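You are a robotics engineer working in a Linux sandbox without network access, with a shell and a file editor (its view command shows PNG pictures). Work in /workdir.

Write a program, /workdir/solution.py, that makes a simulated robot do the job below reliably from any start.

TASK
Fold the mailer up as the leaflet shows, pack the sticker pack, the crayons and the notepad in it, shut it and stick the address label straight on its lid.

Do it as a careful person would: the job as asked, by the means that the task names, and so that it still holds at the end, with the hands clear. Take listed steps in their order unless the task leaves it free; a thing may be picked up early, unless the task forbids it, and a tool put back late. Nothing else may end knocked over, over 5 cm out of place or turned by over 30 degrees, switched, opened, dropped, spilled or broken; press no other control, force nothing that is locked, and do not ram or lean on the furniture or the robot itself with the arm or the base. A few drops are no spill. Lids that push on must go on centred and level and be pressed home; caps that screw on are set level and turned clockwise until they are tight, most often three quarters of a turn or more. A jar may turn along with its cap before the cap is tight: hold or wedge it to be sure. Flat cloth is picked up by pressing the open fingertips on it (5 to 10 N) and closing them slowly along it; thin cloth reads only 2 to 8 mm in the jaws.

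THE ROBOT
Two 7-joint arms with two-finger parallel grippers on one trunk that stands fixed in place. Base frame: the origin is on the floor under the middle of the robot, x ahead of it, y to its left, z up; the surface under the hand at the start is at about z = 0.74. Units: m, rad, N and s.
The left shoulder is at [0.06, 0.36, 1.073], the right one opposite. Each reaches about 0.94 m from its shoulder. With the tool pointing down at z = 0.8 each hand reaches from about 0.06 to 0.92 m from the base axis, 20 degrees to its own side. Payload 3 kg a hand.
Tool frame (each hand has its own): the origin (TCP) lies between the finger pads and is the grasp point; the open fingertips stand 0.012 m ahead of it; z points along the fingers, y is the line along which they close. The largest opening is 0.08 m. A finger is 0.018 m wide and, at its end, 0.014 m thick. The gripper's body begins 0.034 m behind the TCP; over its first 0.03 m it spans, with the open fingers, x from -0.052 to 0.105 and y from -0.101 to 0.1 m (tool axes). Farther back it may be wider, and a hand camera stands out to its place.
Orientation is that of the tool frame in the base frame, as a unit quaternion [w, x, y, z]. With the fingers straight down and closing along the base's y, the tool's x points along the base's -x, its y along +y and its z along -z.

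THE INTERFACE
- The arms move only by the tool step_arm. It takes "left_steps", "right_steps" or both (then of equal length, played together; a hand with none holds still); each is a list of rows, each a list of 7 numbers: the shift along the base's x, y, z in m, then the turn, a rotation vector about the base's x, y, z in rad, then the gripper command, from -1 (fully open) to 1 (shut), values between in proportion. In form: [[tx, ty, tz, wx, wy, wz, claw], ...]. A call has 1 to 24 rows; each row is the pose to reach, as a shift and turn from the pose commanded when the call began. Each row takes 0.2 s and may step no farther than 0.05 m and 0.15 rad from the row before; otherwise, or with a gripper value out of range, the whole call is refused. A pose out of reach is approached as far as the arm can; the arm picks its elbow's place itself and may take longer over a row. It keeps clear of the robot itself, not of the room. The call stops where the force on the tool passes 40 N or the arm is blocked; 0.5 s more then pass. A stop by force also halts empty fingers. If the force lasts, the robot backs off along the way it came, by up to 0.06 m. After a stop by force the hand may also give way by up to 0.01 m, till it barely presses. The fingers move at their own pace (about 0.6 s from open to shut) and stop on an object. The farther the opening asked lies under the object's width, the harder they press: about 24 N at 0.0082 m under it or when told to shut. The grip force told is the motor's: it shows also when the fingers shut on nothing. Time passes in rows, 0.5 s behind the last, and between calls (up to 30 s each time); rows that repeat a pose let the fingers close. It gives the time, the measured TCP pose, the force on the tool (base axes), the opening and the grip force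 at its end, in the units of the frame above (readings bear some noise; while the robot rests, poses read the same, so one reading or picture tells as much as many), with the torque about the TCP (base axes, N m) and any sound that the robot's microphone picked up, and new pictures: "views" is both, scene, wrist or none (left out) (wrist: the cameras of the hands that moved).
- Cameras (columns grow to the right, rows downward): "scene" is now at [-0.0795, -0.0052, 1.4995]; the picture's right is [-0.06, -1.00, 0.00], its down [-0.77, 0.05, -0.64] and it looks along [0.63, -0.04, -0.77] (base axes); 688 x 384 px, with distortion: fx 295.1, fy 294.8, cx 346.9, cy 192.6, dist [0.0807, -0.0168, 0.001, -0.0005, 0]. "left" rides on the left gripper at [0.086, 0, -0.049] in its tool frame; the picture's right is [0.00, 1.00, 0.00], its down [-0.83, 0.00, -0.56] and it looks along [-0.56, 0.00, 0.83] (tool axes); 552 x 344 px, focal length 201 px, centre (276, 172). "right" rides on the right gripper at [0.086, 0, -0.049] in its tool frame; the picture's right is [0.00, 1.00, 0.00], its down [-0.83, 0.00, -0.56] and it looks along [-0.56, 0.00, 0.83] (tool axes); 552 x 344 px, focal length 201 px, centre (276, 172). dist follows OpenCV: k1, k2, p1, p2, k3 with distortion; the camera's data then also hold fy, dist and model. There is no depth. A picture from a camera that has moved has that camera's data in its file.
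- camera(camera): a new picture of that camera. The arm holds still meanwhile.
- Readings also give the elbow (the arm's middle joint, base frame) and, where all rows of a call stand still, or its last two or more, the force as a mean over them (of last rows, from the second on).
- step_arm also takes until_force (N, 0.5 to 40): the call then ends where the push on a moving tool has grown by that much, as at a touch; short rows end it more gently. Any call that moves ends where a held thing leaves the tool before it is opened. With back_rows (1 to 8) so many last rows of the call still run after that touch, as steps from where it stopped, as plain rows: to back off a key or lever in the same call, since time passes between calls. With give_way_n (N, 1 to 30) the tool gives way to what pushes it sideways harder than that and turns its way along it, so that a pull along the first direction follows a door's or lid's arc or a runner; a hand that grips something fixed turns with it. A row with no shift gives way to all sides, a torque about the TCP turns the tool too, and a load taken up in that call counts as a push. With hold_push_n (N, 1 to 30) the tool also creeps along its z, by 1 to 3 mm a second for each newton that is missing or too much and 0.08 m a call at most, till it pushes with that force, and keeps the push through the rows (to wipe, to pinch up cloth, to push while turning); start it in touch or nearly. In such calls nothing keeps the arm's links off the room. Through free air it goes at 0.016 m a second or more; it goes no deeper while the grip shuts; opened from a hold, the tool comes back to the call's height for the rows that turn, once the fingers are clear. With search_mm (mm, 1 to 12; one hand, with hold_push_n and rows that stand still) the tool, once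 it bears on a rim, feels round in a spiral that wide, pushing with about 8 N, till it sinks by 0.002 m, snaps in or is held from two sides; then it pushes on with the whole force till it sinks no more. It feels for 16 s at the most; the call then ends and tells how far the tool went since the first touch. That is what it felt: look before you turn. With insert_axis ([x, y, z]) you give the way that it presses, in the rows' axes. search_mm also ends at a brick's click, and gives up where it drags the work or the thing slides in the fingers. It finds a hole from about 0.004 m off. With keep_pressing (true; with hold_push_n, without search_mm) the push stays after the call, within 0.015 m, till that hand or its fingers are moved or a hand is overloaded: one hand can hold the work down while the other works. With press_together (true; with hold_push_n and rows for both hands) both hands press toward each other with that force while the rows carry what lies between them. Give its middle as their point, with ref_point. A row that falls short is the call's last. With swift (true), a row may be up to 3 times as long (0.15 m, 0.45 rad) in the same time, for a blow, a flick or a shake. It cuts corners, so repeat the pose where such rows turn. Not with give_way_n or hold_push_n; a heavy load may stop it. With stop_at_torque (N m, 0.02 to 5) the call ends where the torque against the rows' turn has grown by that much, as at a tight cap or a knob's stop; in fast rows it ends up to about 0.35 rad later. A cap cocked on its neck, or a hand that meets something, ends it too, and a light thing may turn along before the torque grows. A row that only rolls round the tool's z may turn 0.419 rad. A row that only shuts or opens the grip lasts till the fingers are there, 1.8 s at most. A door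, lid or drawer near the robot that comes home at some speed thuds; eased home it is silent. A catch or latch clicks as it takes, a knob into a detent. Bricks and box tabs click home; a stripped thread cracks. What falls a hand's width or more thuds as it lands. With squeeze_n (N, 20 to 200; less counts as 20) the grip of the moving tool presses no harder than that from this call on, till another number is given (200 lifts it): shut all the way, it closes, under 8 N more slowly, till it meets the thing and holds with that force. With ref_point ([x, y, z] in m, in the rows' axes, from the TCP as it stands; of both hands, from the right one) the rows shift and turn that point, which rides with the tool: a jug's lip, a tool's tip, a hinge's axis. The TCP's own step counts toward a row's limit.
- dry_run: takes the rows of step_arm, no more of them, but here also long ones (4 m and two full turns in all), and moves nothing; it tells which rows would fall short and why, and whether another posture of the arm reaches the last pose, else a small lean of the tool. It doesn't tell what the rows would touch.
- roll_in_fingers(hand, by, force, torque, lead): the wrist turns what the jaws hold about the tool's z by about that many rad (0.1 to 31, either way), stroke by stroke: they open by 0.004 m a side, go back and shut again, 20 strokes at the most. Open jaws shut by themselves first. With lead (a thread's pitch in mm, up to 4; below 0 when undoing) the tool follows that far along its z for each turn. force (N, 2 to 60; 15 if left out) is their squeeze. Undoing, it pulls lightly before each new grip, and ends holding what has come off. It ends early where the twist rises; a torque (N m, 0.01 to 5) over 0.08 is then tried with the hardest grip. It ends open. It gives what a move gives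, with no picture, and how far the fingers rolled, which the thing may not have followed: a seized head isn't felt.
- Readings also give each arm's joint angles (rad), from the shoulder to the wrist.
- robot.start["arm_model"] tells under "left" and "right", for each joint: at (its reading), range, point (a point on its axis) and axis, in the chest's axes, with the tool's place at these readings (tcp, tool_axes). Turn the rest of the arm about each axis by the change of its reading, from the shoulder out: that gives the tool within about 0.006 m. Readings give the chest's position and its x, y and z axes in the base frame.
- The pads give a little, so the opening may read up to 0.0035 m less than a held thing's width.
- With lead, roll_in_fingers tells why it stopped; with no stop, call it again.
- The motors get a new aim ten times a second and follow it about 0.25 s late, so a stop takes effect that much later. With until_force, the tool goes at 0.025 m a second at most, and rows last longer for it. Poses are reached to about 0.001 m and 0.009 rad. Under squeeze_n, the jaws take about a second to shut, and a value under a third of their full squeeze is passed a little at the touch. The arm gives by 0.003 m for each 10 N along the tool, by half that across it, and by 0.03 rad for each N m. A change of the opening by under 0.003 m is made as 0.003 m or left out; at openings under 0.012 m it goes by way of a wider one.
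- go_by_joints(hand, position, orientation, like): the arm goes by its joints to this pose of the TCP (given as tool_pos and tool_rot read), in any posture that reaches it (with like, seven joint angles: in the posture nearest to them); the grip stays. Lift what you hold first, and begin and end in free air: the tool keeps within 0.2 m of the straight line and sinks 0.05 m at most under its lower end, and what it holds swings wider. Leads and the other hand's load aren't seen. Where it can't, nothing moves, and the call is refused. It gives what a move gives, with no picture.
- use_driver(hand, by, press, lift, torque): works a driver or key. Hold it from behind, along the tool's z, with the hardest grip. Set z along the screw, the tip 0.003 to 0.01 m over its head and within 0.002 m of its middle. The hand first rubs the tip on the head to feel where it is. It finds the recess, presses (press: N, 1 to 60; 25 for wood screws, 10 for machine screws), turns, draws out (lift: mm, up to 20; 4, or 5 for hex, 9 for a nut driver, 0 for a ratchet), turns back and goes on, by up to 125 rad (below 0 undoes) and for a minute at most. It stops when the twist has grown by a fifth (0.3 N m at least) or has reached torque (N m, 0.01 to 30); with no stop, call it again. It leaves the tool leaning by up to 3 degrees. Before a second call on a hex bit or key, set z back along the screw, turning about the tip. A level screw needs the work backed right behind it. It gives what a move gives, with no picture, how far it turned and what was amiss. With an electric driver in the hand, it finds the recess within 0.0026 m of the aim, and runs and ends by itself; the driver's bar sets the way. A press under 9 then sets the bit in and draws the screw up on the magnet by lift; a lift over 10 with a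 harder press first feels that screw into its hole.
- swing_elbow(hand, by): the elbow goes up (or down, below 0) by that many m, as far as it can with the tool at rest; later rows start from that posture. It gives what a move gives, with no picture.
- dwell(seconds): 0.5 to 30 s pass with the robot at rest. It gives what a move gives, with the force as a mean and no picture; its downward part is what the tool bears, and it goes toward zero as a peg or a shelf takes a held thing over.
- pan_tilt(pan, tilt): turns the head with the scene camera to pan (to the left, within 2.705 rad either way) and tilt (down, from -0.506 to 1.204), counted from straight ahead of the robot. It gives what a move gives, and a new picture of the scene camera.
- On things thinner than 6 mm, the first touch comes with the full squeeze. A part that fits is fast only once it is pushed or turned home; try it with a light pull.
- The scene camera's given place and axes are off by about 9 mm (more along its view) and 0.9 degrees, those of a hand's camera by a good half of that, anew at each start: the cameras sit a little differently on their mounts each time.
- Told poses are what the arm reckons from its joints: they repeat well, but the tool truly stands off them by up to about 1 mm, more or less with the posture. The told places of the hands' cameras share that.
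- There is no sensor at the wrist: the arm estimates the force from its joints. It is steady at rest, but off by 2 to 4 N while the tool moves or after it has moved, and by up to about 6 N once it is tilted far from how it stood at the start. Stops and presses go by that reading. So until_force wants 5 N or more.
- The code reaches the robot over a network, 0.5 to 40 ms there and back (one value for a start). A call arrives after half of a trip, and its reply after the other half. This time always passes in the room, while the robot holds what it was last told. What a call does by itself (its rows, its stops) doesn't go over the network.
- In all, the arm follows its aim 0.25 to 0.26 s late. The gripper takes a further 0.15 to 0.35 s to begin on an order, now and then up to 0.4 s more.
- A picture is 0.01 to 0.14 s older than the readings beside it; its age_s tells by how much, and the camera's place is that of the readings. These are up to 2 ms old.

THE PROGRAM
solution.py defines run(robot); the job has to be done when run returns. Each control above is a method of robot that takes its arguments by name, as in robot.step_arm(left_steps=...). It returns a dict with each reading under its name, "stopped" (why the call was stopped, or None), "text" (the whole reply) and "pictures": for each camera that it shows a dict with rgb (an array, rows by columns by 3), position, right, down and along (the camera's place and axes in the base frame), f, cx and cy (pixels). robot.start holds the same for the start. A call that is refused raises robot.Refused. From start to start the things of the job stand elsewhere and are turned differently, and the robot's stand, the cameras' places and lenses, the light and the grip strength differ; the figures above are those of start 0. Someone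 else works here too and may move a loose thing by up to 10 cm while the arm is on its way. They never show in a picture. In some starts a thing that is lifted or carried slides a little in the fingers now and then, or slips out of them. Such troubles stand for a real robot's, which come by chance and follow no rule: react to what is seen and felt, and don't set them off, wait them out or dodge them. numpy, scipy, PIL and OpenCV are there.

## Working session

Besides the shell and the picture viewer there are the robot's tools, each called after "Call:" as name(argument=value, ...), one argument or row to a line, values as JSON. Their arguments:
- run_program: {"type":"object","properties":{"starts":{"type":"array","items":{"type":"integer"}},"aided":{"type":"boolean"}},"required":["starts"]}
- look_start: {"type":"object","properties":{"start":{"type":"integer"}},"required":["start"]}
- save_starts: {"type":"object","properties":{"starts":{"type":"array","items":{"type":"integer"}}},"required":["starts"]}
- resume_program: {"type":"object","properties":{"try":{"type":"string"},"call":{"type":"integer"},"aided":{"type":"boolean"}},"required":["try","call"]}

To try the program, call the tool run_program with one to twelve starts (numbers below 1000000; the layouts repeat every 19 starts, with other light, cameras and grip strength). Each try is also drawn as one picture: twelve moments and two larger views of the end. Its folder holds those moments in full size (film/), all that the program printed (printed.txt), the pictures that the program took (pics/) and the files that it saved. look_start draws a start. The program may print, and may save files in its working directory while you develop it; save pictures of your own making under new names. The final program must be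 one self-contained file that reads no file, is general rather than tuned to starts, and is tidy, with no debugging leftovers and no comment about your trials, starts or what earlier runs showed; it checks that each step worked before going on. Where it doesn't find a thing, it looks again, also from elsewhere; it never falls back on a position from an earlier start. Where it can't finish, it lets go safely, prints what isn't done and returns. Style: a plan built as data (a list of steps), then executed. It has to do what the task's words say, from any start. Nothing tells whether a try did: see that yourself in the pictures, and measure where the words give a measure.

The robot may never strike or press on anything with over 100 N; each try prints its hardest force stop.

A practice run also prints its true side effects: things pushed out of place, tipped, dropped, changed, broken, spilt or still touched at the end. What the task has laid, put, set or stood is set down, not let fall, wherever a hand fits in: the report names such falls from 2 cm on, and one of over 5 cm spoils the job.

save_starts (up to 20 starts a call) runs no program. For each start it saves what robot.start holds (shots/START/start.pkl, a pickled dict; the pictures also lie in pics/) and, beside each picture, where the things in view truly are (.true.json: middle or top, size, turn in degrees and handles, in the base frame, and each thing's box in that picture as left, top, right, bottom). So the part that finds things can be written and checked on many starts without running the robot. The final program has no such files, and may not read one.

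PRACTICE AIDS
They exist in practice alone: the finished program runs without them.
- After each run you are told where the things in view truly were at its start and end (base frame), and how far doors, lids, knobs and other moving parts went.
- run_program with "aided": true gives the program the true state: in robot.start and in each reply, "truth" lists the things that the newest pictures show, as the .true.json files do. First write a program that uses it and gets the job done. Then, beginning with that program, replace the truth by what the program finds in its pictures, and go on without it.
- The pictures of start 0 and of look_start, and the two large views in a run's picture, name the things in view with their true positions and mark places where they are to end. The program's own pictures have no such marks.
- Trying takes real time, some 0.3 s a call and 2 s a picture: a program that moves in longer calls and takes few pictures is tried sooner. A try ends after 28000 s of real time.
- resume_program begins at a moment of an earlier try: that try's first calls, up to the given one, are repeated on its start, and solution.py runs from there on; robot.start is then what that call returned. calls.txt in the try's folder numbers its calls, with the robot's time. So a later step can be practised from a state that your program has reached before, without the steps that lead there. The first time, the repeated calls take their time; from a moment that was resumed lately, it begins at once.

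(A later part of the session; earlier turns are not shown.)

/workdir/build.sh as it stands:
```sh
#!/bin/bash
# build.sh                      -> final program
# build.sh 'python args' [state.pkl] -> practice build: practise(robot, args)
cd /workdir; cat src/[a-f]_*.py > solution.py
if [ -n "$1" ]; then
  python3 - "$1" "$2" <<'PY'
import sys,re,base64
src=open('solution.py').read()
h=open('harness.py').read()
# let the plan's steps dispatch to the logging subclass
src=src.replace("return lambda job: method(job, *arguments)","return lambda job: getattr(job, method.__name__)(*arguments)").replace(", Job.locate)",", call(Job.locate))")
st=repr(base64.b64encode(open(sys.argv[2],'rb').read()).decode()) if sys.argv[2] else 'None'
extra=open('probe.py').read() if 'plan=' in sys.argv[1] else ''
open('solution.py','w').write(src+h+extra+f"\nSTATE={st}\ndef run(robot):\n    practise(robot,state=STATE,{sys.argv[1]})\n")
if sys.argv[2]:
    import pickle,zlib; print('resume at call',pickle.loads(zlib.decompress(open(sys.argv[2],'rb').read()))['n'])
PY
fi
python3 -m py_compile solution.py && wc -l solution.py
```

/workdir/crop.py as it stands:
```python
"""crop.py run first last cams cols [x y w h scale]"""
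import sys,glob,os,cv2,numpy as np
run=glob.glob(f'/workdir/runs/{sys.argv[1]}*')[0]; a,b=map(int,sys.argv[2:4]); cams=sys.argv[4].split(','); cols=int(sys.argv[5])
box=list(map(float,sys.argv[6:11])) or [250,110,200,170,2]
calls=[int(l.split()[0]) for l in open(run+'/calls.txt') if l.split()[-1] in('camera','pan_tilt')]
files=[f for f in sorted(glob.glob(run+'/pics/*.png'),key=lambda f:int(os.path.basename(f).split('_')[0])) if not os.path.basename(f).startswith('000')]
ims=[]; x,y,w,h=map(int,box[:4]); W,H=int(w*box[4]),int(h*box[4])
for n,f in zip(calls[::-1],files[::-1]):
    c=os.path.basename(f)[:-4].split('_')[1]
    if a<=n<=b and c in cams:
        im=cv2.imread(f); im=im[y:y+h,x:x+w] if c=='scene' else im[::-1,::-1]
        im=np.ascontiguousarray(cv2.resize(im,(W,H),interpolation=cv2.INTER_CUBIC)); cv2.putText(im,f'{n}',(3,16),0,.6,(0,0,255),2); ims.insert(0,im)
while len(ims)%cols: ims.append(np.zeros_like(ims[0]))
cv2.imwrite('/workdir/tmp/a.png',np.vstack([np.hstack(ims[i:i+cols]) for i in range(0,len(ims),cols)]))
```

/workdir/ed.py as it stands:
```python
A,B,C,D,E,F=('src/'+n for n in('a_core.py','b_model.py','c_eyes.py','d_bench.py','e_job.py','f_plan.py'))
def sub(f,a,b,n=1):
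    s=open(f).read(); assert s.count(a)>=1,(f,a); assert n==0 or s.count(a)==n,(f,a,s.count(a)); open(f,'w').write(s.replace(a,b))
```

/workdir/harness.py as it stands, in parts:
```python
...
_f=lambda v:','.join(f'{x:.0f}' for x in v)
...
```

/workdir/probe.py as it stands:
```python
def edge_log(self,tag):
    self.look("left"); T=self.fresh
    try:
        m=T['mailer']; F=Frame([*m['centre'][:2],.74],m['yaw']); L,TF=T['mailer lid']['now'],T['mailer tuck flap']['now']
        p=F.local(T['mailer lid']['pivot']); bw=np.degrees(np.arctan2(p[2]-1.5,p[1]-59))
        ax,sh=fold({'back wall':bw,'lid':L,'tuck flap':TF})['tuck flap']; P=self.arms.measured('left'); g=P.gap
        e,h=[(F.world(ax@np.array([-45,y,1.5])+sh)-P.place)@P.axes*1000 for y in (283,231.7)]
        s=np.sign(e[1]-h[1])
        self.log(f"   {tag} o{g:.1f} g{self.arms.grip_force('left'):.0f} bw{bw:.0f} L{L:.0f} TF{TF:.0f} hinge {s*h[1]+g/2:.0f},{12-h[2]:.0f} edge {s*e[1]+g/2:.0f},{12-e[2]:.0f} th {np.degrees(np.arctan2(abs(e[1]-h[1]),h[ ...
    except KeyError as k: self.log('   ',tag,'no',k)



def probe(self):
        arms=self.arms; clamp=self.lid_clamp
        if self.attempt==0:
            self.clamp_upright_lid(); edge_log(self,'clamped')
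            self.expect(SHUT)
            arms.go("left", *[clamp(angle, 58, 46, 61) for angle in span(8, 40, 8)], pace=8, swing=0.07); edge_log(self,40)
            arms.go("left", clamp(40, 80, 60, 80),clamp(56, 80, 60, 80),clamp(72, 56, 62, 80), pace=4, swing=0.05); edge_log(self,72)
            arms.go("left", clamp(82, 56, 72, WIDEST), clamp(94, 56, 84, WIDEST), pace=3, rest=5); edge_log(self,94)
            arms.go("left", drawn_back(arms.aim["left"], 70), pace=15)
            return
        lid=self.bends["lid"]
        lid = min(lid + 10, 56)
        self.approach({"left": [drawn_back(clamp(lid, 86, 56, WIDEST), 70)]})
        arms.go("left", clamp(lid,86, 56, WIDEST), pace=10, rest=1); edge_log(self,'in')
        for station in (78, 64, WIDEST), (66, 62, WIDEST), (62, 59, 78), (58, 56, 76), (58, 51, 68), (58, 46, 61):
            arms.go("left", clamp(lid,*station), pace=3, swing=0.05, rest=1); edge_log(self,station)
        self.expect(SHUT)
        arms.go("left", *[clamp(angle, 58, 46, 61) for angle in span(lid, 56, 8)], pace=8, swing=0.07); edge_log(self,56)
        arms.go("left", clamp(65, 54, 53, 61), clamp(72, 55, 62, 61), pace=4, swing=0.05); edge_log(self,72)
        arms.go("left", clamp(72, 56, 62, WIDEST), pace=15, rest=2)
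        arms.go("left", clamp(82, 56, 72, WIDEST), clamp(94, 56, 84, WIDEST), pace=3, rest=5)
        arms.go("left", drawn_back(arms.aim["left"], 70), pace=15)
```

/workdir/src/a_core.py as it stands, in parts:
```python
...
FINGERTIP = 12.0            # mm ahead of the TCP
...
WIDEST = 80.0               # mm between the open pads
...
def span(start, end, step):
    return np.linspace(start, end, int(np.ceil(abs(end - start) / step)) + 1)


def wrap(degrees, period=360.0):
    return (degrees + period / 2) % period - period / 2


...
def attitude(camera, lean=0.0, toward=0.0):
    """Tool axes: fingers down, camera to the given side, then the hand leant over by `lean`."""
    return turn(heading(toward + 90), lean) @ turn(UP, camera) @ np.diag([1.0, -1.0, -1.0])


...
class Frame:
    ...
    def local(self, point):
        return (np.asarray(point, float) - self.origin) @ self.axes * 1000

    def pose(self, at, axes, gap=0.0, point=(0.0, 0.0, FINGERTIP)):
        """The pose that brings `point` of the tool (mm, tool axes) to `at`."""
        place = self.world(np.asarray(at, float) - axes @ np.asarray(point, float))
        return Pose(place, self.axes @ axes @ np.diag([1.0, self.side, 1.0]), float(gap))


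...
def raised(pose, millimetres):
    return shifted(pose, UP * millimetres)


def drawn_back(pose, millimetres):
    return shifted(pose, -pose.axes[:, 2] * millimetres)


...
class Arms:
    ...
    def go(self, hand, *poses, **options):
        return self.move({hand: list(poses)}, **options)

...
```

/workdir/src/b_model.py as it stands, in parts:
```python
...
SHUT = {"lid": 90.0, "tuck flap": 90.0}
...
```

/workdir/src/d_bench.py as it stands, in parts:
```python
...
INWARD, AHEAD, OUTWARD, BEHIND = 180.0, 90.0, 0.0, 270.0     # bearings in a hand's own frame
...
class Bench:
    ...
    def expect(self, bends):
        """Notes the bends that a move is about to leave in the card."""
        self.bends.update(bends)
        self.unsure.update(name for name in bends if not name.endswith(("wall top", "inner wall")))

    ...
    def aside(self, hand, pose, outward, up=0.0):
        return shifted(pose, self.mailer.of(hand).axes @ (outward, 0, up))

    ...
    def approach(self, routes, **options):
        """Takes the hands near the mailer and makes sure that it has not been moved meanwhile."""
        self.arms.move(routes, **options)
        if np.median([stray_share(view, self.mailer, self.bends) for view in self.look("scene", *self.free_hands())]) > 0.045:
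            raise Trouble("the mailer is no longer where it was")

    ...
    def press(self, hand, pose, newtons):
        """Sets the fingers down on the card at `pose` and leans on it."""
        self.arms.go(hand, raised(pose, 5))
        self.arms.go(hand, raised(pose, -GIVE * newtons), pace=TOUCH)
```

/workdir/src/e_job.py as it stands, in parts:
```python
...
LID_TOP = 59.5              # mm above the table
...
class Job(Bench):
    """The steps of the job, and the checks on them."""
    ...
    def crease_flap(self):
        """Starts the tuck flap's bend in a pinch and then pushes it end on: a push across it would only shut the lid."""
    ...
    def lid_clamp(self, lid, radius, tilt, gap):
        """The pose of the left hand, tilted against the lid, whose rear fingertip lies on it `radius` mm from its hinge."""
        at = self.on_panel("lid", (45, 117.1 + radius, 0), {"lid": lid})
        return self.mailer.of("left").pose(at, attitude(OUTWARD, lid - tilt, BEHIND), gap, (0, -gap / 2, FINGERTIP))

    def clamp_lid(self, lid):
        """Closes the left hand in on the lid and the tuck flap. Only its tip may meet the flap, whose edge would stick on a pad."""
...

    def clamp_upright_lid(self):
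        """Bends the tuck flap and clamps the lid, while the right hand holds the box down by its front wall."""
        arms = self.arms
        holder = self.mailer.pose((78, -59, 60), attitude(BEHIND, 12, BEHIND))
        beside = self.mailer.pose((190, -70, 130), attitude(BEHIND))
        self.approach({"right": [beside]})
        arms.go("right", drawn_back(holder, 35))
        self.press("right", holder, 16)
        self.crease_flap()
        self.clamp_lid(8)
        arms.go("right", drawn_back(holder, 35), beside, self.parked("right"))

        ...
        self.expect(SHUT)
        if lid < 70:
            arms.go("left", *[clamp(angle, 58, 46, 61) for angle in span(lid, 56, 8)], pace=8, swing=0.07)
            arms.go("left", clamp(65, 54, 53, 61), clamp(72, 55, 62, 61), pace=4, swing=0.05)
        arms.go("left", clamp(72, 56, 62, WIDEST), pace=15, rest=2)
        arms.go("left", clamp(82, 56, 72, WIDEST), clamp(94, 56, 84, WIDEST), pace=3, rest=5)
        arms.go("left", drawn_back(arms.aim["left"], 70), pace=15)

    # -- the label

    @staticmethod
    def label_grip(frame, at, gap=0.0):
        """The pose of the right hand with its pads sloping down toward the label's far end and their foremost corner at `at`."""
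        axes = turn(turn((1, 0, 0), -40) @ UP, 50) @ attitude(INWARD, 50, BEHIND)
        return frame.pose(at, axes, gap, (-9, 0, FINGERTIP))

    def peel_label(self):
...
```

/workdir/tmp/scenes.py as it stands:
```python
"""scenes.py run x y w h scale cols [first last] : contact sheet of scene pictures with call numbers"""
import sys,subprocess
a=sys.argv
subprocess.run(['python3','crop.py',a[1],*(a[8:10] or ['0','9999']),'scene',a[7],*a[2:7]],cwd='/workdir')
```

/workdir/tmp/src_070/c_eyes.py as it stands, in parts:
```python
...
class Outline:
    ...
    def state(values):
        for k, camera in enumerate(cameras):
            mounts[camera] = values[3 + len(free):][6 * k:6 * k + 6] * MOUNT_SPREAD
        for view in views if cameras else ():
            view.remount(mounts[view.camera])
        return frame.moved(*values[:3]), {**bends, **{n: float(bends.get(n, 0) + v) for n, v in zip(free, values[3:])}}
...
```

```bash
cd /workdir && for s in 57 58 59 63 68 70 71 74 75; do echo "--- $s"; awk '/^== 15/{c++} c==1' runs/076_start$s/full.txt | grep -v '^      q' | awk '/^== 16/{exit} /shut_lid|^  #/' | cut -c1-140 | sed 's/| r .*o[78][0-9.]*//; s/t=[0-9]* //; s/shut_lid:14//' | tr '\n' ';' | cut -c1-520; echo; done; python3 tmp/scenes.py 076_start59 0 0 688 384 0.5 2 2>&1 | tail -2; ls runs/076_start59/film runs/076_start59/pics | tail -30 | tr '\n' ' '
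```

```text
--- 57
452 04 l -45,0,118 F 0,1,6 o60.5   ;453 04 l -45,-19,90 F 0,1,7 o60.9   ;454 05 l -44,-23,75 F 1,2,8 o61.3 g4   ;455 06 l -45,-33,73 F 1,3,4 o80.0   ;456 07 l -45,-37,52 F -3,1,6 o79.8   ;457 08 l -45,-49,120 F 0,1,-0 o80.0   ;  #464 at 0.470,-0.012,1 [0.95] TF:91 L:87 BW:90 || M[-1,0,1 y0.5 t0] bw~91 cray[-41,1,12 y-90 t0] LLW=89 L=91 RLW=92 note[40,-1,28 y-;

--- 58
469 04 l -45,-1,117 F 0,-0,3 o60.8   ;470 04 l -44,-19,89 F -2,-0,4 o61.3 g3   ;471 05 l -44,-24,75 F 0,-3,8 o61.3 g3   ;472 06 l -45,-33,71 F -0,0,3 o79.9   ;473 07 l -45,-36,52 F -1,-2,7 o79.9   ;474 08 l -45,-48,119 F -0,-1,-0 o79.9   ;  #481 at 0.508,-0.015,-0 [0.95] TF:87 L:86 BW:90 || M[-1,1,1 y0.4 t0] bw~91 cray[-40,-1,12 y-90 t0] LLW=89 L=92 RLW=89 note[40,-2,28 ;

--- 59
453 04 l -45,0,119 F 1,-0,1 o61.2   ;454 04 l -45,-19,89 F 0,-1,3 o61.6 g3   ;455 05 l -44,-21,81 F -1,0,15 o62.0 g3   ;456 06 l -45,-34,73 F 3,-3,3 o80.0   ;457 07 l -45,-36,56 F -1,-5,12 o79.8   ;458 08 l -46,-49,119 F 1,-1,-0 o80.0   ;  #465 at 0.470,-0.001,0 [0.96] TF:55 L:48 BW:91 || M[-0,1,1 y-0.1 t0] cray[-41,1,12 y-90 t0] LLW=88 RLW=89 note[39,-0,28 y-90 t0] sti;  #479 at 0.470,-0.001,0 [0.95] L:48 TF:55 BW:91 || M[0,1,1 y-0.0 t0] cray[-41,1,12 y-90 t0] LLW=88 RLW=89 note[39,-0,28 y-90 t0] stic;

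--- 63
474 04 l -45,-0,118 F 0,-1,2 o61.2   ;475 04 l -44,-19,89 F -1,-3,3 o61.6   ;476 05 l -44,-23,74 F -1,-1,5 o60.4   ;477 06 l -45,-33,72 F 0,-1,-1 o79.4   ;478 07 l -45,-36,52 F -1,-2,4 o79.4   ;479 08 l -45,-49,119 F -1,-1,0 o79.4   ;  #486 at 0.470,-0.032,1 [0.96] TF:87 L:86 BW:90 || M[0,2,1 y-0.2 t0] bw~91 cray[-42,-1,12 y-90 t0] LLW=89 L=91 RLW=89 note[39,0,28 y-;

--- 68
452 04 l -45,0,119 F 2,1,4 o61.0   ;453 04 l -45,-19,89 F -1,-2,4 o61.4 g3   ;454 05 l -44,-20,81 F -2,5,12 o61.7 g5   ;455 06 l -45,-33,73 F 3,-4,4 o79.9   ;456 07 l -45,-37,56 F 1,-4,11 o79.7   ;457 08 l -45,-49,120 F 0,-1,-2 o79.7   ;  #464 at 0.458,-0.052,-6 [0.93] TF:55 L:49 BW:91 || M[-3,1,1 y-0.1 t0] cray[-41,-1,12 y-90 t0] LLW=89 RLW=88 TF=56 note[42,-3,28 y-90;  #478 at 0.458,-0.052,-6 [0.92] L:49 TF:55 BW:91 || M[-3,1,1 y-0.1 t0] cray[-41,-1,12 y-90 t0] LLW=89 RLW=88 TF=56 note[42,-3,28 y-90;

--- 70
482 04 l -45,0,118 F -1,1,5 o61.2   ;483 04 l -44,-18,90 F -1,1,5 o61.8 g3   ;484 05 l -44,-23,75 F 1,2,3 o60.9  stopped in row 5 (left hand): the held thing left the too;485 05 l -44,-23,75 F 1,2,2 o60.6   ;486 06 l -45,-33,72 F -1,1,2 o79.8   ;487 07 l -45,-36,52 F -3,-1,6 o79.8   ;488 08 l -46,-48,119 F -1,0,1 o79.8   ;  #495 at 0.464,-0.010,1 [0.95] TF:92 L:87 BW:90 || M[-2,1,1 y0.1 t0] bw~92 cray[-40,3,12 y-90 t0] LLW=89 L=91 RLW=89 note[40,2,28 y-9;

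--- 71
500 04 l -45,0,118 F -0,1,3 o61.2   ;501 04 l -45,-18,89 F -1,-0,4 o61.6 g2   ;502 05 l -44,-23,75 F -1,1,1 o60.8  stopped in row 5 (left hand): the held thing left the to;503 05 l -44,-23,75 F -1,1,1 o60.8   ;504 06 l -45,-33,72 F -1,2,4 o79.9   ;505 07 l -45,-36,52 F 1,2,3 o79.9   ;506 08 l -45,-48,118 F 0,-1,1 o79.9   ;  #513 at 0.471,-0.024,0 [0.96] TF:92 L:87 BW:90 || cray[-42,3,12 y90 t0] LLW=89 LWT=86 L=91 RLW=89 note[40,2,28 y90 t0];

--- 74
460 04 l -45,0,119 F 1,1,2 o60.9   ;461 04 l -45,-19,90 F 0,0,2 o61.2 g3   ;462 05 l -44,-24,76 F 1,-1,5 o61.2 g2   ;463 06 l -45,-33,72 F 0,-1,1 o80.1   ;464 07 l -45,-37,52 F -1,-1,2 o80.1   ;465 08 l -45,-49,120 F 0,0,-2 o80.1   ;  #472 at 0.464,-0.046,1 [0.96] TF:92 L:87 BW:90 || M[-0,2,1 y0.4 t0] bw~91 cray[-41,1,12 y-90 t0] LLW=89 L=91 RLW=89 note[39,0,28 y-9;

--- 75
458 04 l -44,0,119 F -0,1,3 o61.2   ;459 04 l -44,-18,89 F 0,1,4 o61.8   ;460 05 l -44,-24,76 F -0,-3,8 o61.8 g2   ;461 06 l -45,-33,74 F -1,0,5 o80.0   ;462 07 l -44,-37,53 F -0,-1,5 o79.8   ;463 08 l -45,-48,120 F -0,-1,2 o79.8   ;  #470 at 0.461,-0.045,1 [0.94] TF:92 L:87 BW:90 || M[-0,1,1 y-0.4 t0] bw~91 cray[-40,1,12 y-89 t0] LLW=89 LWT=86 L=90 RLW=90 TF=90 no;

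525_left.json 525_left.png 528_scene.json 528_scene.png 529_left.json 529_left.png 530_right.json 530_right.png 539_left.json 539_left.png 542_scene.json 542_scene.png 543_left.json 543_left.png 544_right.json 544_right.png 547_scene.json 547_scene.png 548_left.json 548_left.png 549_right.json 549_right.png 563_left.json 563_left.png 566_scene.json 566_scene.png 567_left.json 567_left.png 568_right.json 568_right.png 
```

```bash
cd /workdir && for s in 57 58 59 63 68 70 71 74 75; do echo "$s $(grep -B1 -m1 '^== 15' runs/076_start$s/log.txt | head -1 | cut -c1-95) ==> $(awk '/^== 15/{c++} c==1 && /^  #/{print;exit}' runs/076_start$s/log.txt | grep -o 'at [^[]*\|M\[[^]]*\]' | tr '\n' ' ')"; done; ls runs/076_start59/film
```

```text
57   #416 t=589 at 0.473,-0.011,-0 [0.94] RLW:104 BW:88 L:13 || M[-0,0,1 y0.2 t0] cray[-41,0,12 y- ==> at 0.470,-0.012,1  M[-1,0,1 y0.5 t0] 
58   #433 t=593 at 0.515,-0.014,-0 [0.93] RLW:107 BW:88 L:14 || M[1,1,1 y0.3 t0] cray[-40,-2,12 y- ==> at 0.508,-0.015,-0  M[-1,1,1 y0.4 t0] 
59   #418 t=596 at 0.472,-0.000,0 [0.94] RLW:104 BW:89 L:13 || M[1,1,1 y-0.2 t0] cray[-41,1,12 y-8 ==> at 0.470,-0.001,0  M[-0,1,1 y-0.1 t0] 
63   #439 t=598 at 0.472,-0.031,1 [0.97] RLW:92 BW:88 L:13 || M[1,1,1 y0.4 t0] cray[-41,-0,12 y-90 ==> at 0.470,-0.032,1  M[0,2,1 y-0.2 t0] 
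68   #414 t=588 at 0.461,-0.051,-5 [0.94] RLW:89 BW:90 L:9 || M[-2,0,1 y0.4 t0] cray[-40,-0,12 y-9 ==> at 0.458,-0.052,-6  M[-3,1,1 y-0.1 t0] 
70   #447 t=596 at 0.466,-0.010,0 [0.95] RLW:107 BW:89 L:11 || M[-1,1,1 y-0.2 t0] cray[-40,3,12 y- ==> at 0.464,-0.010,1  M[-2,1,1 y0.1 t0] 
71   #464 t=629 at 0.471,-0.023,-0 [0.95] RLW:89 BW:88 L:14 || M[1,1,1 y0.3 t0] cray[-40,2,12 y-90 ==> at 0.471,-0.024,0  
74   #425 t=597 at 0.471,-0.047,0 [0.96] RLW:89 BW:88 L:14 || M[0,1,1 y0.6 t0] cray[-40,1,12 y-90  ==> at 0.464,-0.046,1  M[-0,2,1 y0.4 t0] 
75   #423 t=593 at 0.465,-0.045,1 [0.97] RLW:92 BW:88 L:14 || M[1,1,1 y-0.7 t0] cray[-40,0,12 y-89 ==> at 0.461,-0.045,1  M[-0,1,1 y-0.4 t0] 
00_0s.png
01_52s.png
02_93s.png
03_217s.png
04_361s.png
05_441s.png
06_484s.png
07_510s.png
08_596s.png
09_672s.png
10_709s.png
11_735s.png
```

```bash
cd /workdir && cat > tmp/e1.py <<'EOF'
exec(open('ed.py').read())
s=open(E).read()
a=s.index('    def clamp_upright_lid(self):'); b=s.index('    # -- the label')
s=s[:a]+'''    def lower_lid(self):
        """Clamps the lid and the bent tuck flap and lowers them most of the way, while the right hand holds the box down."""
        arms, lid = self.arms, self.bends["lid"]
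        holder = self.mailer.pose((87, -66, LID_TOP), attitude(INWARD, 55, OUTWARD), point=(-9, 0, FINGERTIP))
        beside = self.aside("right", holder, 70, 60)
        self.approach({"right": [beside]})
        arms.go("right", self.aside("right", holder, 10, 15))
        self.press("right", holder, 14)
        if lid < 25:
            lid = 8
            self.crease_flap()
        else:
            lid = min(lid + 4, 56)
            arms.go("left", raised(arms.aim["left"], 60), drawn_back(self.lid_clamp(lid, 86, 56, WIDEST), 70))
        self.clamp_lid(lid)
        self.expect(SHUT)
        arms.go("left", *[self.lid_clamp(angle, 58, 46, 55) for angle in span(lid, 56, 8)], pace=8, swing=0.07)
        arms.go("right", self.aside("right", holder, 10, 12), beside, pace=20)

    def shut_lid(self):
        """One finger pushes the lid down while the other keeps the tuck flap bent till it is behind the front wall."""
        arms, clamp = self.arms, self.lid_clamp
        if self.bends["lid"] < 70:
            self.lower_lid()
            arms.go("left", clamp(65, 56, 51, 55), clamp(70, 55, 58, 55), pace=3, swing=0.05, rest=1)
            arms.go("left", clamp(76, 54, 68, 62), pace=3, swing=0.05, rest=1)
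        else:
            self.approach({"left": [drawn_back(clamp(76, 54, 68, WIDEST), 70)]})
        arms.go("left", clamp(76, 54, 68, WIDEST), pace=15, rest=2)
        arms.go("left", clamp(84, 56, 74, WIDEST), clamp(94, 56, 84, WIDEST), pace=3, rest=5)
        arms.go("left", drawn_back(arms.aim["left"], 70), pace=15)

'''+s[b:]
open(E,'w').write(s)
sub(E,'(58, 51, 68), (58, 46, 61):','(58, 51, 68), (58, 46, 61), (58, 46, 55):')
s=open('probe.py').read()
s=s[:s.index('def probe')].replace("""M{_f(self.mailer.local(m['centre']))}")""","""E{_f((ax@np.array([-45,283,1.5])+sh)[1:])} M{_f(self.mailer.local(m['centre']))} y{wrap(m['yaw']-self.mailer.yaw):.1f} | {self.state(self.arms.reply)}")""")+'''
def probe(self):
        arms=self.arms; clamp=self.lid_clamp
        cl=self.clamp_lid
        def logged(lid):
            edge_log(self,'before'); Job.clamp_lid(self,lid); edge_log(self,'clamped')
        self.clamp_lid=logged
        self.lower_lid(); edge_log(self,56)
        if self.attempt==0:
            arms.go("left", clamp(56, 80, 60, 80), pace=4, swing=0.05, rest=3); edge_log(self,'let go')
            arms.go("left", clamp(64, 80, 60, 80), clamp(76, 54, 68, WIDEST),clamp(84, 56, 74, WIDEST), pace=3, rest=5, may_stop=True); edge_log(self,84)
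            arms.go("left", drawn_back(arms.aim["left"], 70), pace=15)
            return
        for st in (65, 56, 51, 55), (70, 55, 58, 55), (76, 54, 68, 62),(76, 54, 68, WIDEST),(84, 56, 74, WIDEST), (94, 56, 84, WIDEST):
            arms.go("left", clamp(*st), pace=3, swing=0.05, rest=1); edge_log(self,st)
        arms.go("left", drawn_back(arms.aim["left"], 70), pace=15)
'''
open('probe.py','w').write(s)
EOF
python3 tmp/e1.py; cat tmp/t.py | head -60; ./build.sh "tries=2,soft=False,plan=[PLAN[15]._replace(action=probe)]" runs/070_start52/state15.pkl
```

```text
DRY=1
exec(open('offline.py').read())
import time
for s in map(int,sys.argv[1:]):
    d=Dry(s); t0=time.time()
    def g(_f=d.fake.go_by_joints,d=d,**k):
        t=d.fake.tag; d.fake.tag=t+'>J'; r=_f(**k); d.fake.tag=t; return r
    d.fake.go_by_joints=g
    try: d.play(PLAN)
    except Trouble as t: print('TROUBLE',d.fake.tag,t)
    print('==',s,f'edge {d.edge} sim {d.fake.t:.0f}s real {time.time()-t0:.0f}s',' | '.join(d.places))
    for k,v in list(d.fake.worst.items()):
        if k[0].endswith('>J') and k[1] in('mailer','room','arms','table'): d.fake.worst[k]=(v[0]-20,v[1]); continue
        if 'finger/tray' in v[1] or ('cap/m tuck' in v[1] and v[0]>-10) or (k[1]=='mailer' and (v[0]>-2 or k[0] in ('3','13','14','15'))) or (k[1]=='room' and 'finger/feeder' in v[1] and k[0]=='16'): del d.fake.worst[k]
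    print('\n'.join('   '+l for l in d.fake.report(dict(reach=-1,arms=-3,table=4,room=4,mailer=0,elbow=110))))
resume at call 418
1737 solution.py
```

Call:
resume_program(
  try="070_start52",
  call=418,
  aided=true,
)

```text
start 52: the program ran to its end; ended at 721 s after 122 calls; force stops 0; side effects: none; picture: runs/077_start52/film.png
truly, at the start (base frame, m): mailer middle [0.426, -0.086, 0.741], turned -104.0 degrees; sticker pack middle [0.486, 0.302, 0.752], turned 119.0 degrees; mailer inside top [0.43, -0.087, 0.743], turned -104.0 degrees; crayons middle [0.417, 0.265, 0.753], turned 120.0 degrees; notepad middle [0.557, 0.341, 0.752], turned 117.0 degrees; address label middle [0.556, -0.342, 0.815], turned -84.0 degrees; order tray middle [0.485, 0.302, 0.745], turned 119.0 degrees; mailer back wall middle [0.512, -0.107, 0.741], turned to -0.0 degrees (shut 90.0, open 0.0); mailer lid middle [0.595, -0.128, 0.741], turned to -0.0 degrees (shut 90.0, open 0.0); mailer right back ear middle [0.481, -0.224, 0.741], turned to 0.0 degrees (shut 90.0, open 0.0); mailer right lid wing middle [0.571, -0.233, 0.741], turned to 0.0 degrees (shut 90.0, open 0.0); mailer right outer wall middle [0.395, -0.21, 0.741], turned to -0.0 degrees (shut 90.0, open 0.0); mailer left back ear middle [0.539, 0.011, 0.741], turned to 0.0 degrees (shut 90.0, open 0.0); mailer left inner wall middle [0.472, 0.1, 0.741], turned to 0.0 degrees (shut 90.0, open 0.0); mailer left lid wing middle [0.622, -0.023, 0.741], turned to 0.0 degrees (shut 90.0, open 0.0); mailer right wall top middle [0.388, -0.241, 0.741], turned to 0.0 degrees (shut 90.0, open 0.0)
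truly, at the end (base frame, m): address label middle [0.556, -0.342, 0.815], turned -84.0 degrees; order tray middle [0.532, 0.315, 0.745], turned 131.0 degrees; label feeder middle [0.597, -0.338, 0.777], turned -84.0 degrees; mailer left wall top middle [0.449, 0.072, 0.8], turned to 89.0 degrees (shut 90.0, open 0.0); mailer right wall top middle [0.459, -0.118, 0.8], turned to 89.2 degrees (shut 90.0, open 0.0); mailer left outer wall middle [0.449, 0.075, 0.771], turned to 89.5 degrees (shut 90.0, open 0.0); mailer right outer wall middle [0.459, -0.122, 0.771], turned to 89.5 degrees (shut 90.0, open 0.0); mailer left inner wall middle [0.449, 0.068, 0.771], turned to 90.3 degrees (shut 90.0, open 0.0); mailer right inner wall middle [0.459, -0.115, 0.771], turned to 90.1 degrees (shut 90.0, open 0.0); mailer lid middle [0.455, -0.023, 0.797], turned to 91.4 degrees (shut 90.0, open 0.0); mailer front wall middle [0.395, -0.026, 0.77], turned to 89.4 degrees (shut 90.0, open 0.0); mailer tuck flap middle [0.398, -0.026, 0.769], turned to 88.2 degrees (shut 90.0, open 0.0)
truly, parts that move: mailer back wall turns from 90 (shut) to 0 (open) degrees: -0 at the start, -0 to 91.3 on the way, 90.9 at the end; mailer lid turns from 90 (shut) to 0 (open) degrees: -0 at the start, -7.6 to 91.4 on the way, 91.4 at the end; mailer right back ear turns from 90 (shut) to 0 (open) degrees: 0 at the start, 0 to 0 on the way, 0 at the end; mailer right lid wing turns from 90 (shut) to 0 (open) degrees: 0 at the start, 0 to 88.9 on the way, 88.9 at the end; mailer right outer wall turns from 90 (shut) to 0 (open) degrees: -0 at the start, -0 to 89.5 on the way, 89.5 at the end; mailer left back ear turns from 90 (shut) to 0 (open) degrees: 0 at the start, 0 to 0 on the way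, 0 at the end; mailer left inner wall turns from 90 (shut) to 0 (open) degrees: 0 at the start, 0 to 90.3 on the way, 90.3 at the end; mailer left lid wing turns from 90 (shut) to 0 (open) degrees: 0 at the start, 0 to 88.9 on the way, 88.9 at the end
shut the lid: the tuck flap stands at only 68 degrees
```

```bash
cd /workdir && cat runs/077*/log.txt | cut -c1-200
```

```text
== 0 shut the lid (call 418, t=0)
   before o65.6 g1 bw88 L-5 TF58 hinge 34,14 edge 75,45 th 52 E36,206 M0,2,1 y-0.3 | l -45,79,160 F 0,-2,1 o65.6 | r 82,-65,65 F 1,-1,7 o0.0 g17
   clamped o56.1 g1 bw91 L8 TF114 hinge 42,36 edge 59,-12 th 161 E-3,145 M0,1,1 y-0.3 | l -45,31,135 F -0,-3,4 o56.1 | r 82,-65,65 F 1,-2,6 o0.0 g17
   56 o55.5 g4 bw91 L52 TF117 hinge 39,41 edge 57,-7 th 160 E-42,78 M0,0,1 y0.7 | l -45,-15,90 F 0,-1,6 o55.5 g4 | r 152,-66,127 F 2,-0,-4 o0.0 g17
   let go o80.0 g0 bw91 L42 TF82 hinge 38,34 edge 78,2 th 129 E-62,114 M-0,-20,1 y1.7 | l -44,-46,109 F -0,-1,2 o80.0 | r 152,-66,127 F 2,-0,-4 o0.0 g17
   84 o80.0 g1 bw91 L62 TF105 hinge 59,46 edge 79,-2 th 157 E-55,60 M-0,-16,1 y0.7 | l -44,-34,70 F -3,-2,22 o80.0 | r 152,-67,127 F 2,-0,-4 o0.0 g17
  #476 t=653 at 0.447,-0.024,2 [0.92] TF:68 L:32 BW:91 || M[-1,2,1 y-0.2 t0] cray[-42,0,12 y-89 t0] LFE=90 LIWn=90 LLW=88 LOW=90 LWT=89 RIWn=90 RLW=88 ROW=90 RWT=89 note[41,2,28 y-89 t0] stic[40,3,11 
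  TROUBLE the tuck flap stands at only 68 degrees
  #490 t=668 at 0.448,-0.024,2 [0.93] L:31 TF:68 BW:91 || M[-1,1,1 y-0.3 t0] cray[-42,0,12 y-89 t0] LIWn=90 LLW=88 LOW=90 LWT=89 RIWn=90 RLW=88 ROW=90 RWT=89 note[41,2,28 y-89 t0] stic[40,3,11 y-89 t0
== 0 shut the lid (call 490, t=668, AGAIN)
   before o79.8 g0 bw91 L32 TF68 hinge 19,-51 edge 63,-77 th 121 E-54,147 M-1,2,1 y-0.3 | l -46,-3,211 F 0,-1,1 o79.8 | r 82,-66,65 F -1,-2,8 o0.0 g17
   clamped o55.5 g1 bw89 L39 TF111 hinge 41,35 edge 59,-14 th 160 E-37,106 M-1,2,1 y-0.3 | l -44,-1,113 F 3,-4,3 o55.5 | r 82,-66,65 F -2,-0,7 o0.0 g17
   56 o55.7 g2 bw91 L57 TF110 hinge 42,34 edge 60,-14 th 159 E-49,69 M-1,4,1 y-0.3 | l -45,-16,89 F -0,-2,2 o55.7 g2 | r 153,-66,127 F 0,-1,-3 o0.0 g18
   (65, 56, 51, 55) o55.8 g2 bw91 L66 TF106 hinge 42,30 edge 61,-18 th 159 E-54,54 M1,8,1 y-0.3 | l -44,-18,79 F 1,-3,5 o55.8 g2 | r 152,-66,127 F 1,-1,-3 o0.0 g17
   (70, 55, 58, 55) o54.8 g4 bw91 L71 TF103 hinge 45,25 edge 61,-23 th 162 E-55,45 M1,9,1 y-0.3 | l -44,-19,75 F 1,-1,6 o54.8 g4 | r 152,-66,127 F 0,-1,-3 o0.0 g18
   (76, 54, 68, 62) o62.3 g1 bw92 L75 TF101 hinge 51,18 edge 60,-33 th 170 E-56,34 M1,9,1 y-0.3 | l -44,-23,71 F 1,1,5 o62.3 | r 152,-66,127 F -0,-1,-3 o0.0 g17
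   (76, 54, 68, 80.0) o80.0 g0 bw92 L76 TF101 hinge 53,17 edge 62,-33 th 170 E-56,33 M1,8,1 y0.7 | l -44,-32,69 F -1,1,2 o80.0 | r 152,-66,126 F -0,-1,-4 o0.0 g18
   (84, 56, 74, 80.0) o79.9 g0 bw91 L83 TF96 hinge 52,14 edge 61,-36 th 170 E-56,21 M-0,6,1 y0.7 | l -44,-36,60 F 1,-2,3 o79.9 | r 152,-66,127 F 0,-1,-3 o0.0 g17
   (94, 56, 84, 80.0) o79.8 g0 bw91 L91 TF88 hinge 54,6 edge 63,-45 th 170 E-56,4 M-0,6,1 y0.7 | l -45,-36,52 F -1,-2,6 o79.8 | r 152,-66,127 F 0,-1,-3 o0.0 g17
  #540 t=721 at 0.453,-0.023,3 [0.91] TF:92 L:86 BW:90 || M[-0,1,1 y-0.4 t0] bw~91 cray[-43,0,12 y-89 t0] FW=89 LFE=90 LIWn=90 LLW=89 LOW=90 LWT=89 L=91 RIWn=90 RLW=89 ROW=90 RWT=89 TF=88 note[42,1,28
END call 540 t=721 []
```

```bash
cd /workdir && cat > tmp/e1.py <<'EOF'
exec(open('ed.py').read())
s=open(E).read()
a=s.index('    def lower_lid(self):'); b=s.index('    # -- the label')
s=s[:a]+'''    def tuck_flap_in(self):
        """One finger lowers the lid while the other keeps the tuck flap bent. The right hand holds the box down meanwhile."""
        arms, clamp, lid = self.arms, self.lid_clamp, self.bends["lid"]
        holder = self.mailer.pose((87, -67, LID_TOP), attitude(INWARD, 55, OUTWARD), point=(-9, 0, FINGERTIP))
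        beside, near = self.aside("right", holder, 70, 60), self.aside("right", holder, 10, 14)
        self.approach({"right": [beside]})
        arms.go("right", near)
        self.press("right", holder, 18)
        if lid < 25:
            lid = 8
            self.crease_flap()
        else:
            lid = min(lid + 4, 56)
            arms.go("left", raised(arms.aim["left"], 60), drawn_back(clamp(lid, 86, 56, WIDEST), 70))
        self.clamp_lid(lid)
        self.expect(SHUT)
        arms.go("left", *[clamp(angle, 58, 46, 55) for angle in span(lid, 56, 8)], pace=8, swing=0.07)
        arms.go("left", clamp(65, 56, 51, 55), clamp(72, 55, 60, 55), pace=3, swing=0.05, rest=1)
        arms.go("right", near, beside, pace=20)
        arms.go("left", clamp(76, 54, 68, 62), pace=3, swing=0.05, rest=1)

    def shut_lid(self):
        arms, clamp = self.arms, partial(self.lid_clamp, gap=WIDEST)
        if self.bends["lid"] < 70:
            self.tuck_flap_in()
        else:
            self.approach({"left": [drawn_back(clamp(76, 54, 68), 70)]})
        arms.go("left", clamp(76, 54, 68), pace=15, rest=2)
        arms.go("left", clamp(84, 56, 74), clamp(94, 56, 84), pace=3, rest=5)
        arms.go("left", drawn_back(arms.aim["left"], 70), pace=15)

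'''+s[b:]
open(E,'w').write(s)
EOF
python3 tmp/e1.py
for s in 73 64; do echo "--- $s"; grep '^  #' runs/076_start$s/log.txt | sed -n 1,20p | cut -c1-60 | tail -7 | head -4;  awk '/^== 3/{c++} c==1' runs/076_start$s/full.txt | cut -c1-330 | sed -n '8,30p' | grep -A1 'raise_back_wall:1078\|back_off\|retire' | cut -c1-420; done; cat offline.py | head -150
```

```text
--- 73
  #29 t=30 at 0.405,-0.138,2 [0.12, 0.99]  || M[0,1,2 y-0.2 
  #46 t=49 at 0.376,-0.107,-1 [0.98]  || M[-0,1,2 y0.1 t0] b
  #69 t=78 at 0.374,-0.108,-2 [0.97] BW:20 L:2 || M[-1,1,2 y
  #86 t=96 at 0.383,-0.112,1 [0.98] BW:20 L:1 || M[-1,0,2 y0
141 t=187 raise_back_wall:1078 l -52,89,199 F -0,-0,1 o0.0 g27 | r 180,0,6 F 0,-4,18 o69.7  
      q [ 0.9  0.2 -0.2  2.2  1.2  0.7 -0.3] [ 0.9  0.4 -0.6  2.7  1.6  0.5 -2.8]
142 t=188 raise_back_wall:1078 l -13,34,179 F -2,-0,2 o0.0 g26 | r 180,0,6 F -1,-4,18 o69.7  
      q [ 0.9  0.3 -0.2  2.1  0.9  1.   0.1] [ 0.9  0.4 -0.6  2.7  1.6  0.5 -2.8]
143 t=190 raise_back_wall:1078 l 4,-2,131 F -1,-0,3 o0.0 g27 | r 180,0,6 F -1,-4,18 o69.7  left hand out of reach, approached as far as the arm can: row 5 (row 5: the arm would meet the other arm; short by 0.004 m and 0.017 rad)
      q [ 1.1  0.5 -0.2  1.9  0.6  1.1  0.4] [ 0.9  0.4 -0.6  2.7  1.6  0.5 -2.8]
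144 t=191 raise_back_wall:1078 l 3,-3,130 F -1,0,2 o0.0 g27 | r 180,0,6 F -0,-3,17 o69.7  left hand out of reach, approached as far as the arm can: row 1 (row 1: the arm would meet the other arm; short by 0.017 m and 0.105 rad)
--- 64
  #47 t=52 at 0.432,-0.139,-2 [0.98]  || M[-1,2,2 y-0.4 t0] 
  #63 t=68 at 0.425,-0.140,1 [0.98]  || M[-1,2,2 y-0.2 t0] b
  #86 t=98 at 0.423,-0.140,1 [0.97] BW:20 L:2 || M[-1,2,1 y-
  #103 t=116 at 0.432,-0.140,-1 [0.97] BW:19 L:2 || M[-1,1,2
158 t=210 raise_back_wall:1078 l -53,91,199 F -1,-1,1 o0.0 g16 | r 180,1,6 F -0,-1,13 o69.9  
      q [ 0.8  0.3 -0.2  2.   1.2  0.7 -0.2] [ 0.3  0.4 -0.2  2.6  1.3  0.4 -2.7]
159 t=212 raise_back_wall:1078 l -12,34,178 F 1,1,2 o0.0 g16 | r 180,1,6 F -1,-1,13 o69.9  
      q [ 0.9  0.5 -0.2  1.9  0.9  1.1  0.2] [ 0.3  0.4 -0.2  2.6  1.3  0.4 -2.7]
160 t=214 raise_back_wall:1078 l 5,1,137 F 1,-3,2 o0.0 g16 | r 180,1,6 F -0,-1,13 o69.9  left hand out of reach, approached as far as the arm can: row 5 (row 5: the arm would meet the other arm; short by 0.01 m and 0.052 rad)
      q [ 1.   0.6 -0.2  1.7  0.7  1.2  0.4] [ 0.3  0.4 -0.2  2.6  1.3  0.4 -2.7]
161 t=214 raise_back_wall:1078 l 4,1,136 F 0,-2,3 o0.0 g16 | r 180,1,6 F 0,-1,13 o69.9  left hand out of reach, approached as far as the arm can: row 1 (row 1: the arm would meet the other arm; short by 0.017 m and 0.105 rad)
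import sys,json,glob,pickle,zlib; sys.path.insert(0,'/workdir')
import model
exec(''.join(open(f).read() for f in ['src/a_core.py','src/b_model.py']+sorted(glob.glob('src/[c-f]_*.py'))))
EDGE=[.29,.44,.29,.34,.29,.24,.34,.34,.34,.29,.34,.34,.34,.39,.29,.24,.29,.29,.39]
LEAF=[.77,.93,.73,.8,.76,.68,.78,.75,.79,.72,.84,.81,.84,.89,.69,.69,.72,.74,.84]
WALL=[.72,.82,.78,.77,.71,.64,.72,.69,.65,.73,.69,.68,.66,.86,.75,.64,.68,.66,.71]
def layout(s):
    T={t['name']:t for f in glob.glob(f'shots/{s}/pics/*.true.json') for t in json.load(open(f))['things']}
    st,lb=T['sticker pack'],T['address label']
    tray=('tray',np.array([*st['centre'][:2],.751]),turn(UP,st['yaw']),np.array([.08,.12,.011]))
    R=turn(UP,lb['yaw']); fd=('feeder',np.array([*lb['centre'][:2],.7775])+R[:,1]*.029,R,np.array([.06,.072,.0385]))
    leaf=('leaflet',np.array([LEAF[s]+.05,-.05,.89]),np.eye(3),np.array([.03,.25,.15]))
    wall=('wall',np.array([.3,WALL[s]+.05,1.]),np.eye(3),np.array([2,.05,1.]))
    return T,[tray,fd,leaf,wall]
def panel_boxes(frame,bends):
    out=[]; P=fold(bends)
    for n,p in PANELS.items():
        A,b=P[n]; L=[(p.outline.min(0),p.outline.max(0))]; g=np.sign(p.pivot[0])
        if 'wing' in n: L=[((87,165),(136,210)),((87,143),(122,218)),((87,125),(104,226))]
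        if 'ear' in n: e=np.sign(p.pivot[1]); L=[((95,62*e),(150,102*e)),((95,62*e),(130,114*e))]
        for lo,hi in L:
            lo,hi=(np.array(v,float)*(g if len(L)>1 else 1,1) for v in (lo,hi))
            out.append(('m '+n,frame.world(A@np.array([*(lo+hi)/2,1.5])+b),frame.axes@A,np.array([*abs(hi-lo)/2,1.5])/1000))
    return out
class TrueRoom(Room):
    def __init__(s,obst,edge):
        cells=s.CORNER+s.CELL*np.stack(np.mgrid[:230,:400],-1); occ=[]
        for n,c,R,h in obst[:3]: occ.append((np.abs((cells-c[:2])@R[:2,:2])<h[:2]).all(-1))
        s.gaps=[1000*s.CELL*(distance_transform_edt(~o)-distance_transform_edt(o)) for o in (occ[0]|occ[1]|occ[2],occ[1]|occ[2],occ[2])]
class Dry(Job):
    def __init__(s,start):
        s.no=start; s.T,obst=layout(start); s.fake=model.Fake(start,obst); s.fake.edge=EDGE[start]; s.obst=obst
        Job.__init__(s,s.fake); s.fake.chains=s.arms.chains; s.edge=EDGE[start]; m=s.T['mailer']; s.mailer=Frame([*m['centre'][:2],.74],m['yaw'])
        s.hide=(); s.fake.extra=lambda:[b for b in panel_boxes(s.mailer,s.bends) if b[0][2:] not in s.hide]; s.places=[]; s.op=''
        for name in ('slide','take_hold','carry','let_go','fold_back_ear','fold_front_ear','raise_side','square_back_wall','roll_side','pick_item','locate'):
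            def wrapped(*a,_f=getattr(s,name),_n=name,**k):
                old=s.fake.tag; s.fake.tag=s.op+'>'+_n
                if _n in('slide','carry'): g=a[0][-1] if _n=='carry' else a[0]; s.places.append(f'{g.origin[0]:.2f},{g.origin[1]:.2f},{wrap(g.yaw+90):.0f}'); extra=s.fake.extra; s.fake.extra=None
                r=_f(*a,**k); s.fake.tag=old
                if _n in('slide','carry'): s.fake.extra=extra
                if _n=='slide': s.mailer=a[0]
                if _n=='fold_back_ear' and s.bends['back wall']<86: s.bends['back wall']=72
                return r
            setattr(s,name,wrapped)
    def look(s,*c): return []
    def approach(s,routes,**o): s.arms.move(routes,**o)
    def locate(s,*g): s.park()
    def seek_item(s,name,views=()): t=s.T[name]; s.items[name]=Frame([*t['centre'][:2],t['centre'][2]+t['size'][2]/2],t['yaw']-90)
    def seek_label(s,views=()): t=s.T['address label']; s.label=Frame(t['centre'],t['yaw'])
    def require_packed(s,name): s.arms.go("left", s.item_grip(s.mailer, (-260, -50, 120), WIDEST)); s.locate()
    def sight_label(s,plane,lookouts,start=0):
        for p in lookouts: s.arms.go('left',p,rest=2)
        return 0,0,0
    def still_holds(s,h): return True
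    def survey(s):
        s.retire({h:s.lookout(h,0) for h in HANDS}); square=Frame(s.mailer.origin,-90)
        for at,camera in (((140,-70,240),-60),((140,30,180),10)): s.arms.move({h:[square.of(h).pose(at,attitude(camera),WIDEST)] for h in HANDS},rest=2)
        for n in ITEMS: s.seek_item(n)
        s.seek_label(); s.room=s.fake.room=TrueRoom(s.obst,s.edge)
        for f in glob.glob(f'runs/05[2-9]_start{s.no}/state01.pkl')+glob.glob(f'runs/05[45]_start{s.no}/stateEND.pkl')+sorted(f for f in glob.glob('runs/0[6-9]*_start*/state01.pkl') if int(f.split('start')[1].split('/')[0])%19==s.no): s.room.gaps=[g.astype(float) for g in pickle.loads(zlib.decompress(open(f,'rb').read()))['gaps']]
    def play(s,plan,first=0):
        for k,step in enumerate(plan,first):
            s.op=s.fake.tag=f'{k}'; (s.survey if k==0 else lambda:step.action(s))()
            if step.check: step.check(s)
PLAN=[p._replace(check=call(lambda j,n=p.what[9:]:j.require_packed(n))) if p.what.startswith('pack') else p._replace(check=lambda j:j.locate()) if p.check is Job.locate else p for p in PLAN] if globals().get('DRY') else PLAN
def swung(pose,deg,h='right'):
    """joints for pose with the elbow swung outward by about deg"""
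    a=model.Arm(h); q,e=a.ik(pose.place,pose.axes,np.array(ELBOWS_UP),100)
    def ang(q):
        P=a.fk(q)[2]; u=P[4]-P[1]; u/=np.linalg.norm(u); up=UP-u*u[2]; up/=np.linalg.norm(up); out=np.cross(u,up)*SIDE[h]
        return np.degrees(np.arctan2((P[3]-P[1])@out,(P[3]-P[1])@up))
    for i in range(400):
        d=deg-ang(q)
        if abs(d)<.5: break
        t,T,P,A=a.fk(q); J=np.vstack([np.cross(A,t-P).T,A.T]); n=np.linalg.svd(J)[2][-1]
        n*=np.sign((ang(q+1e-3*n)-ang(q))*d); q,e=a.ik(pose.place,pose.axes,q+n*min(.05,abs(d)/100),3)
    return q,a.fk(q)[2][3]
```

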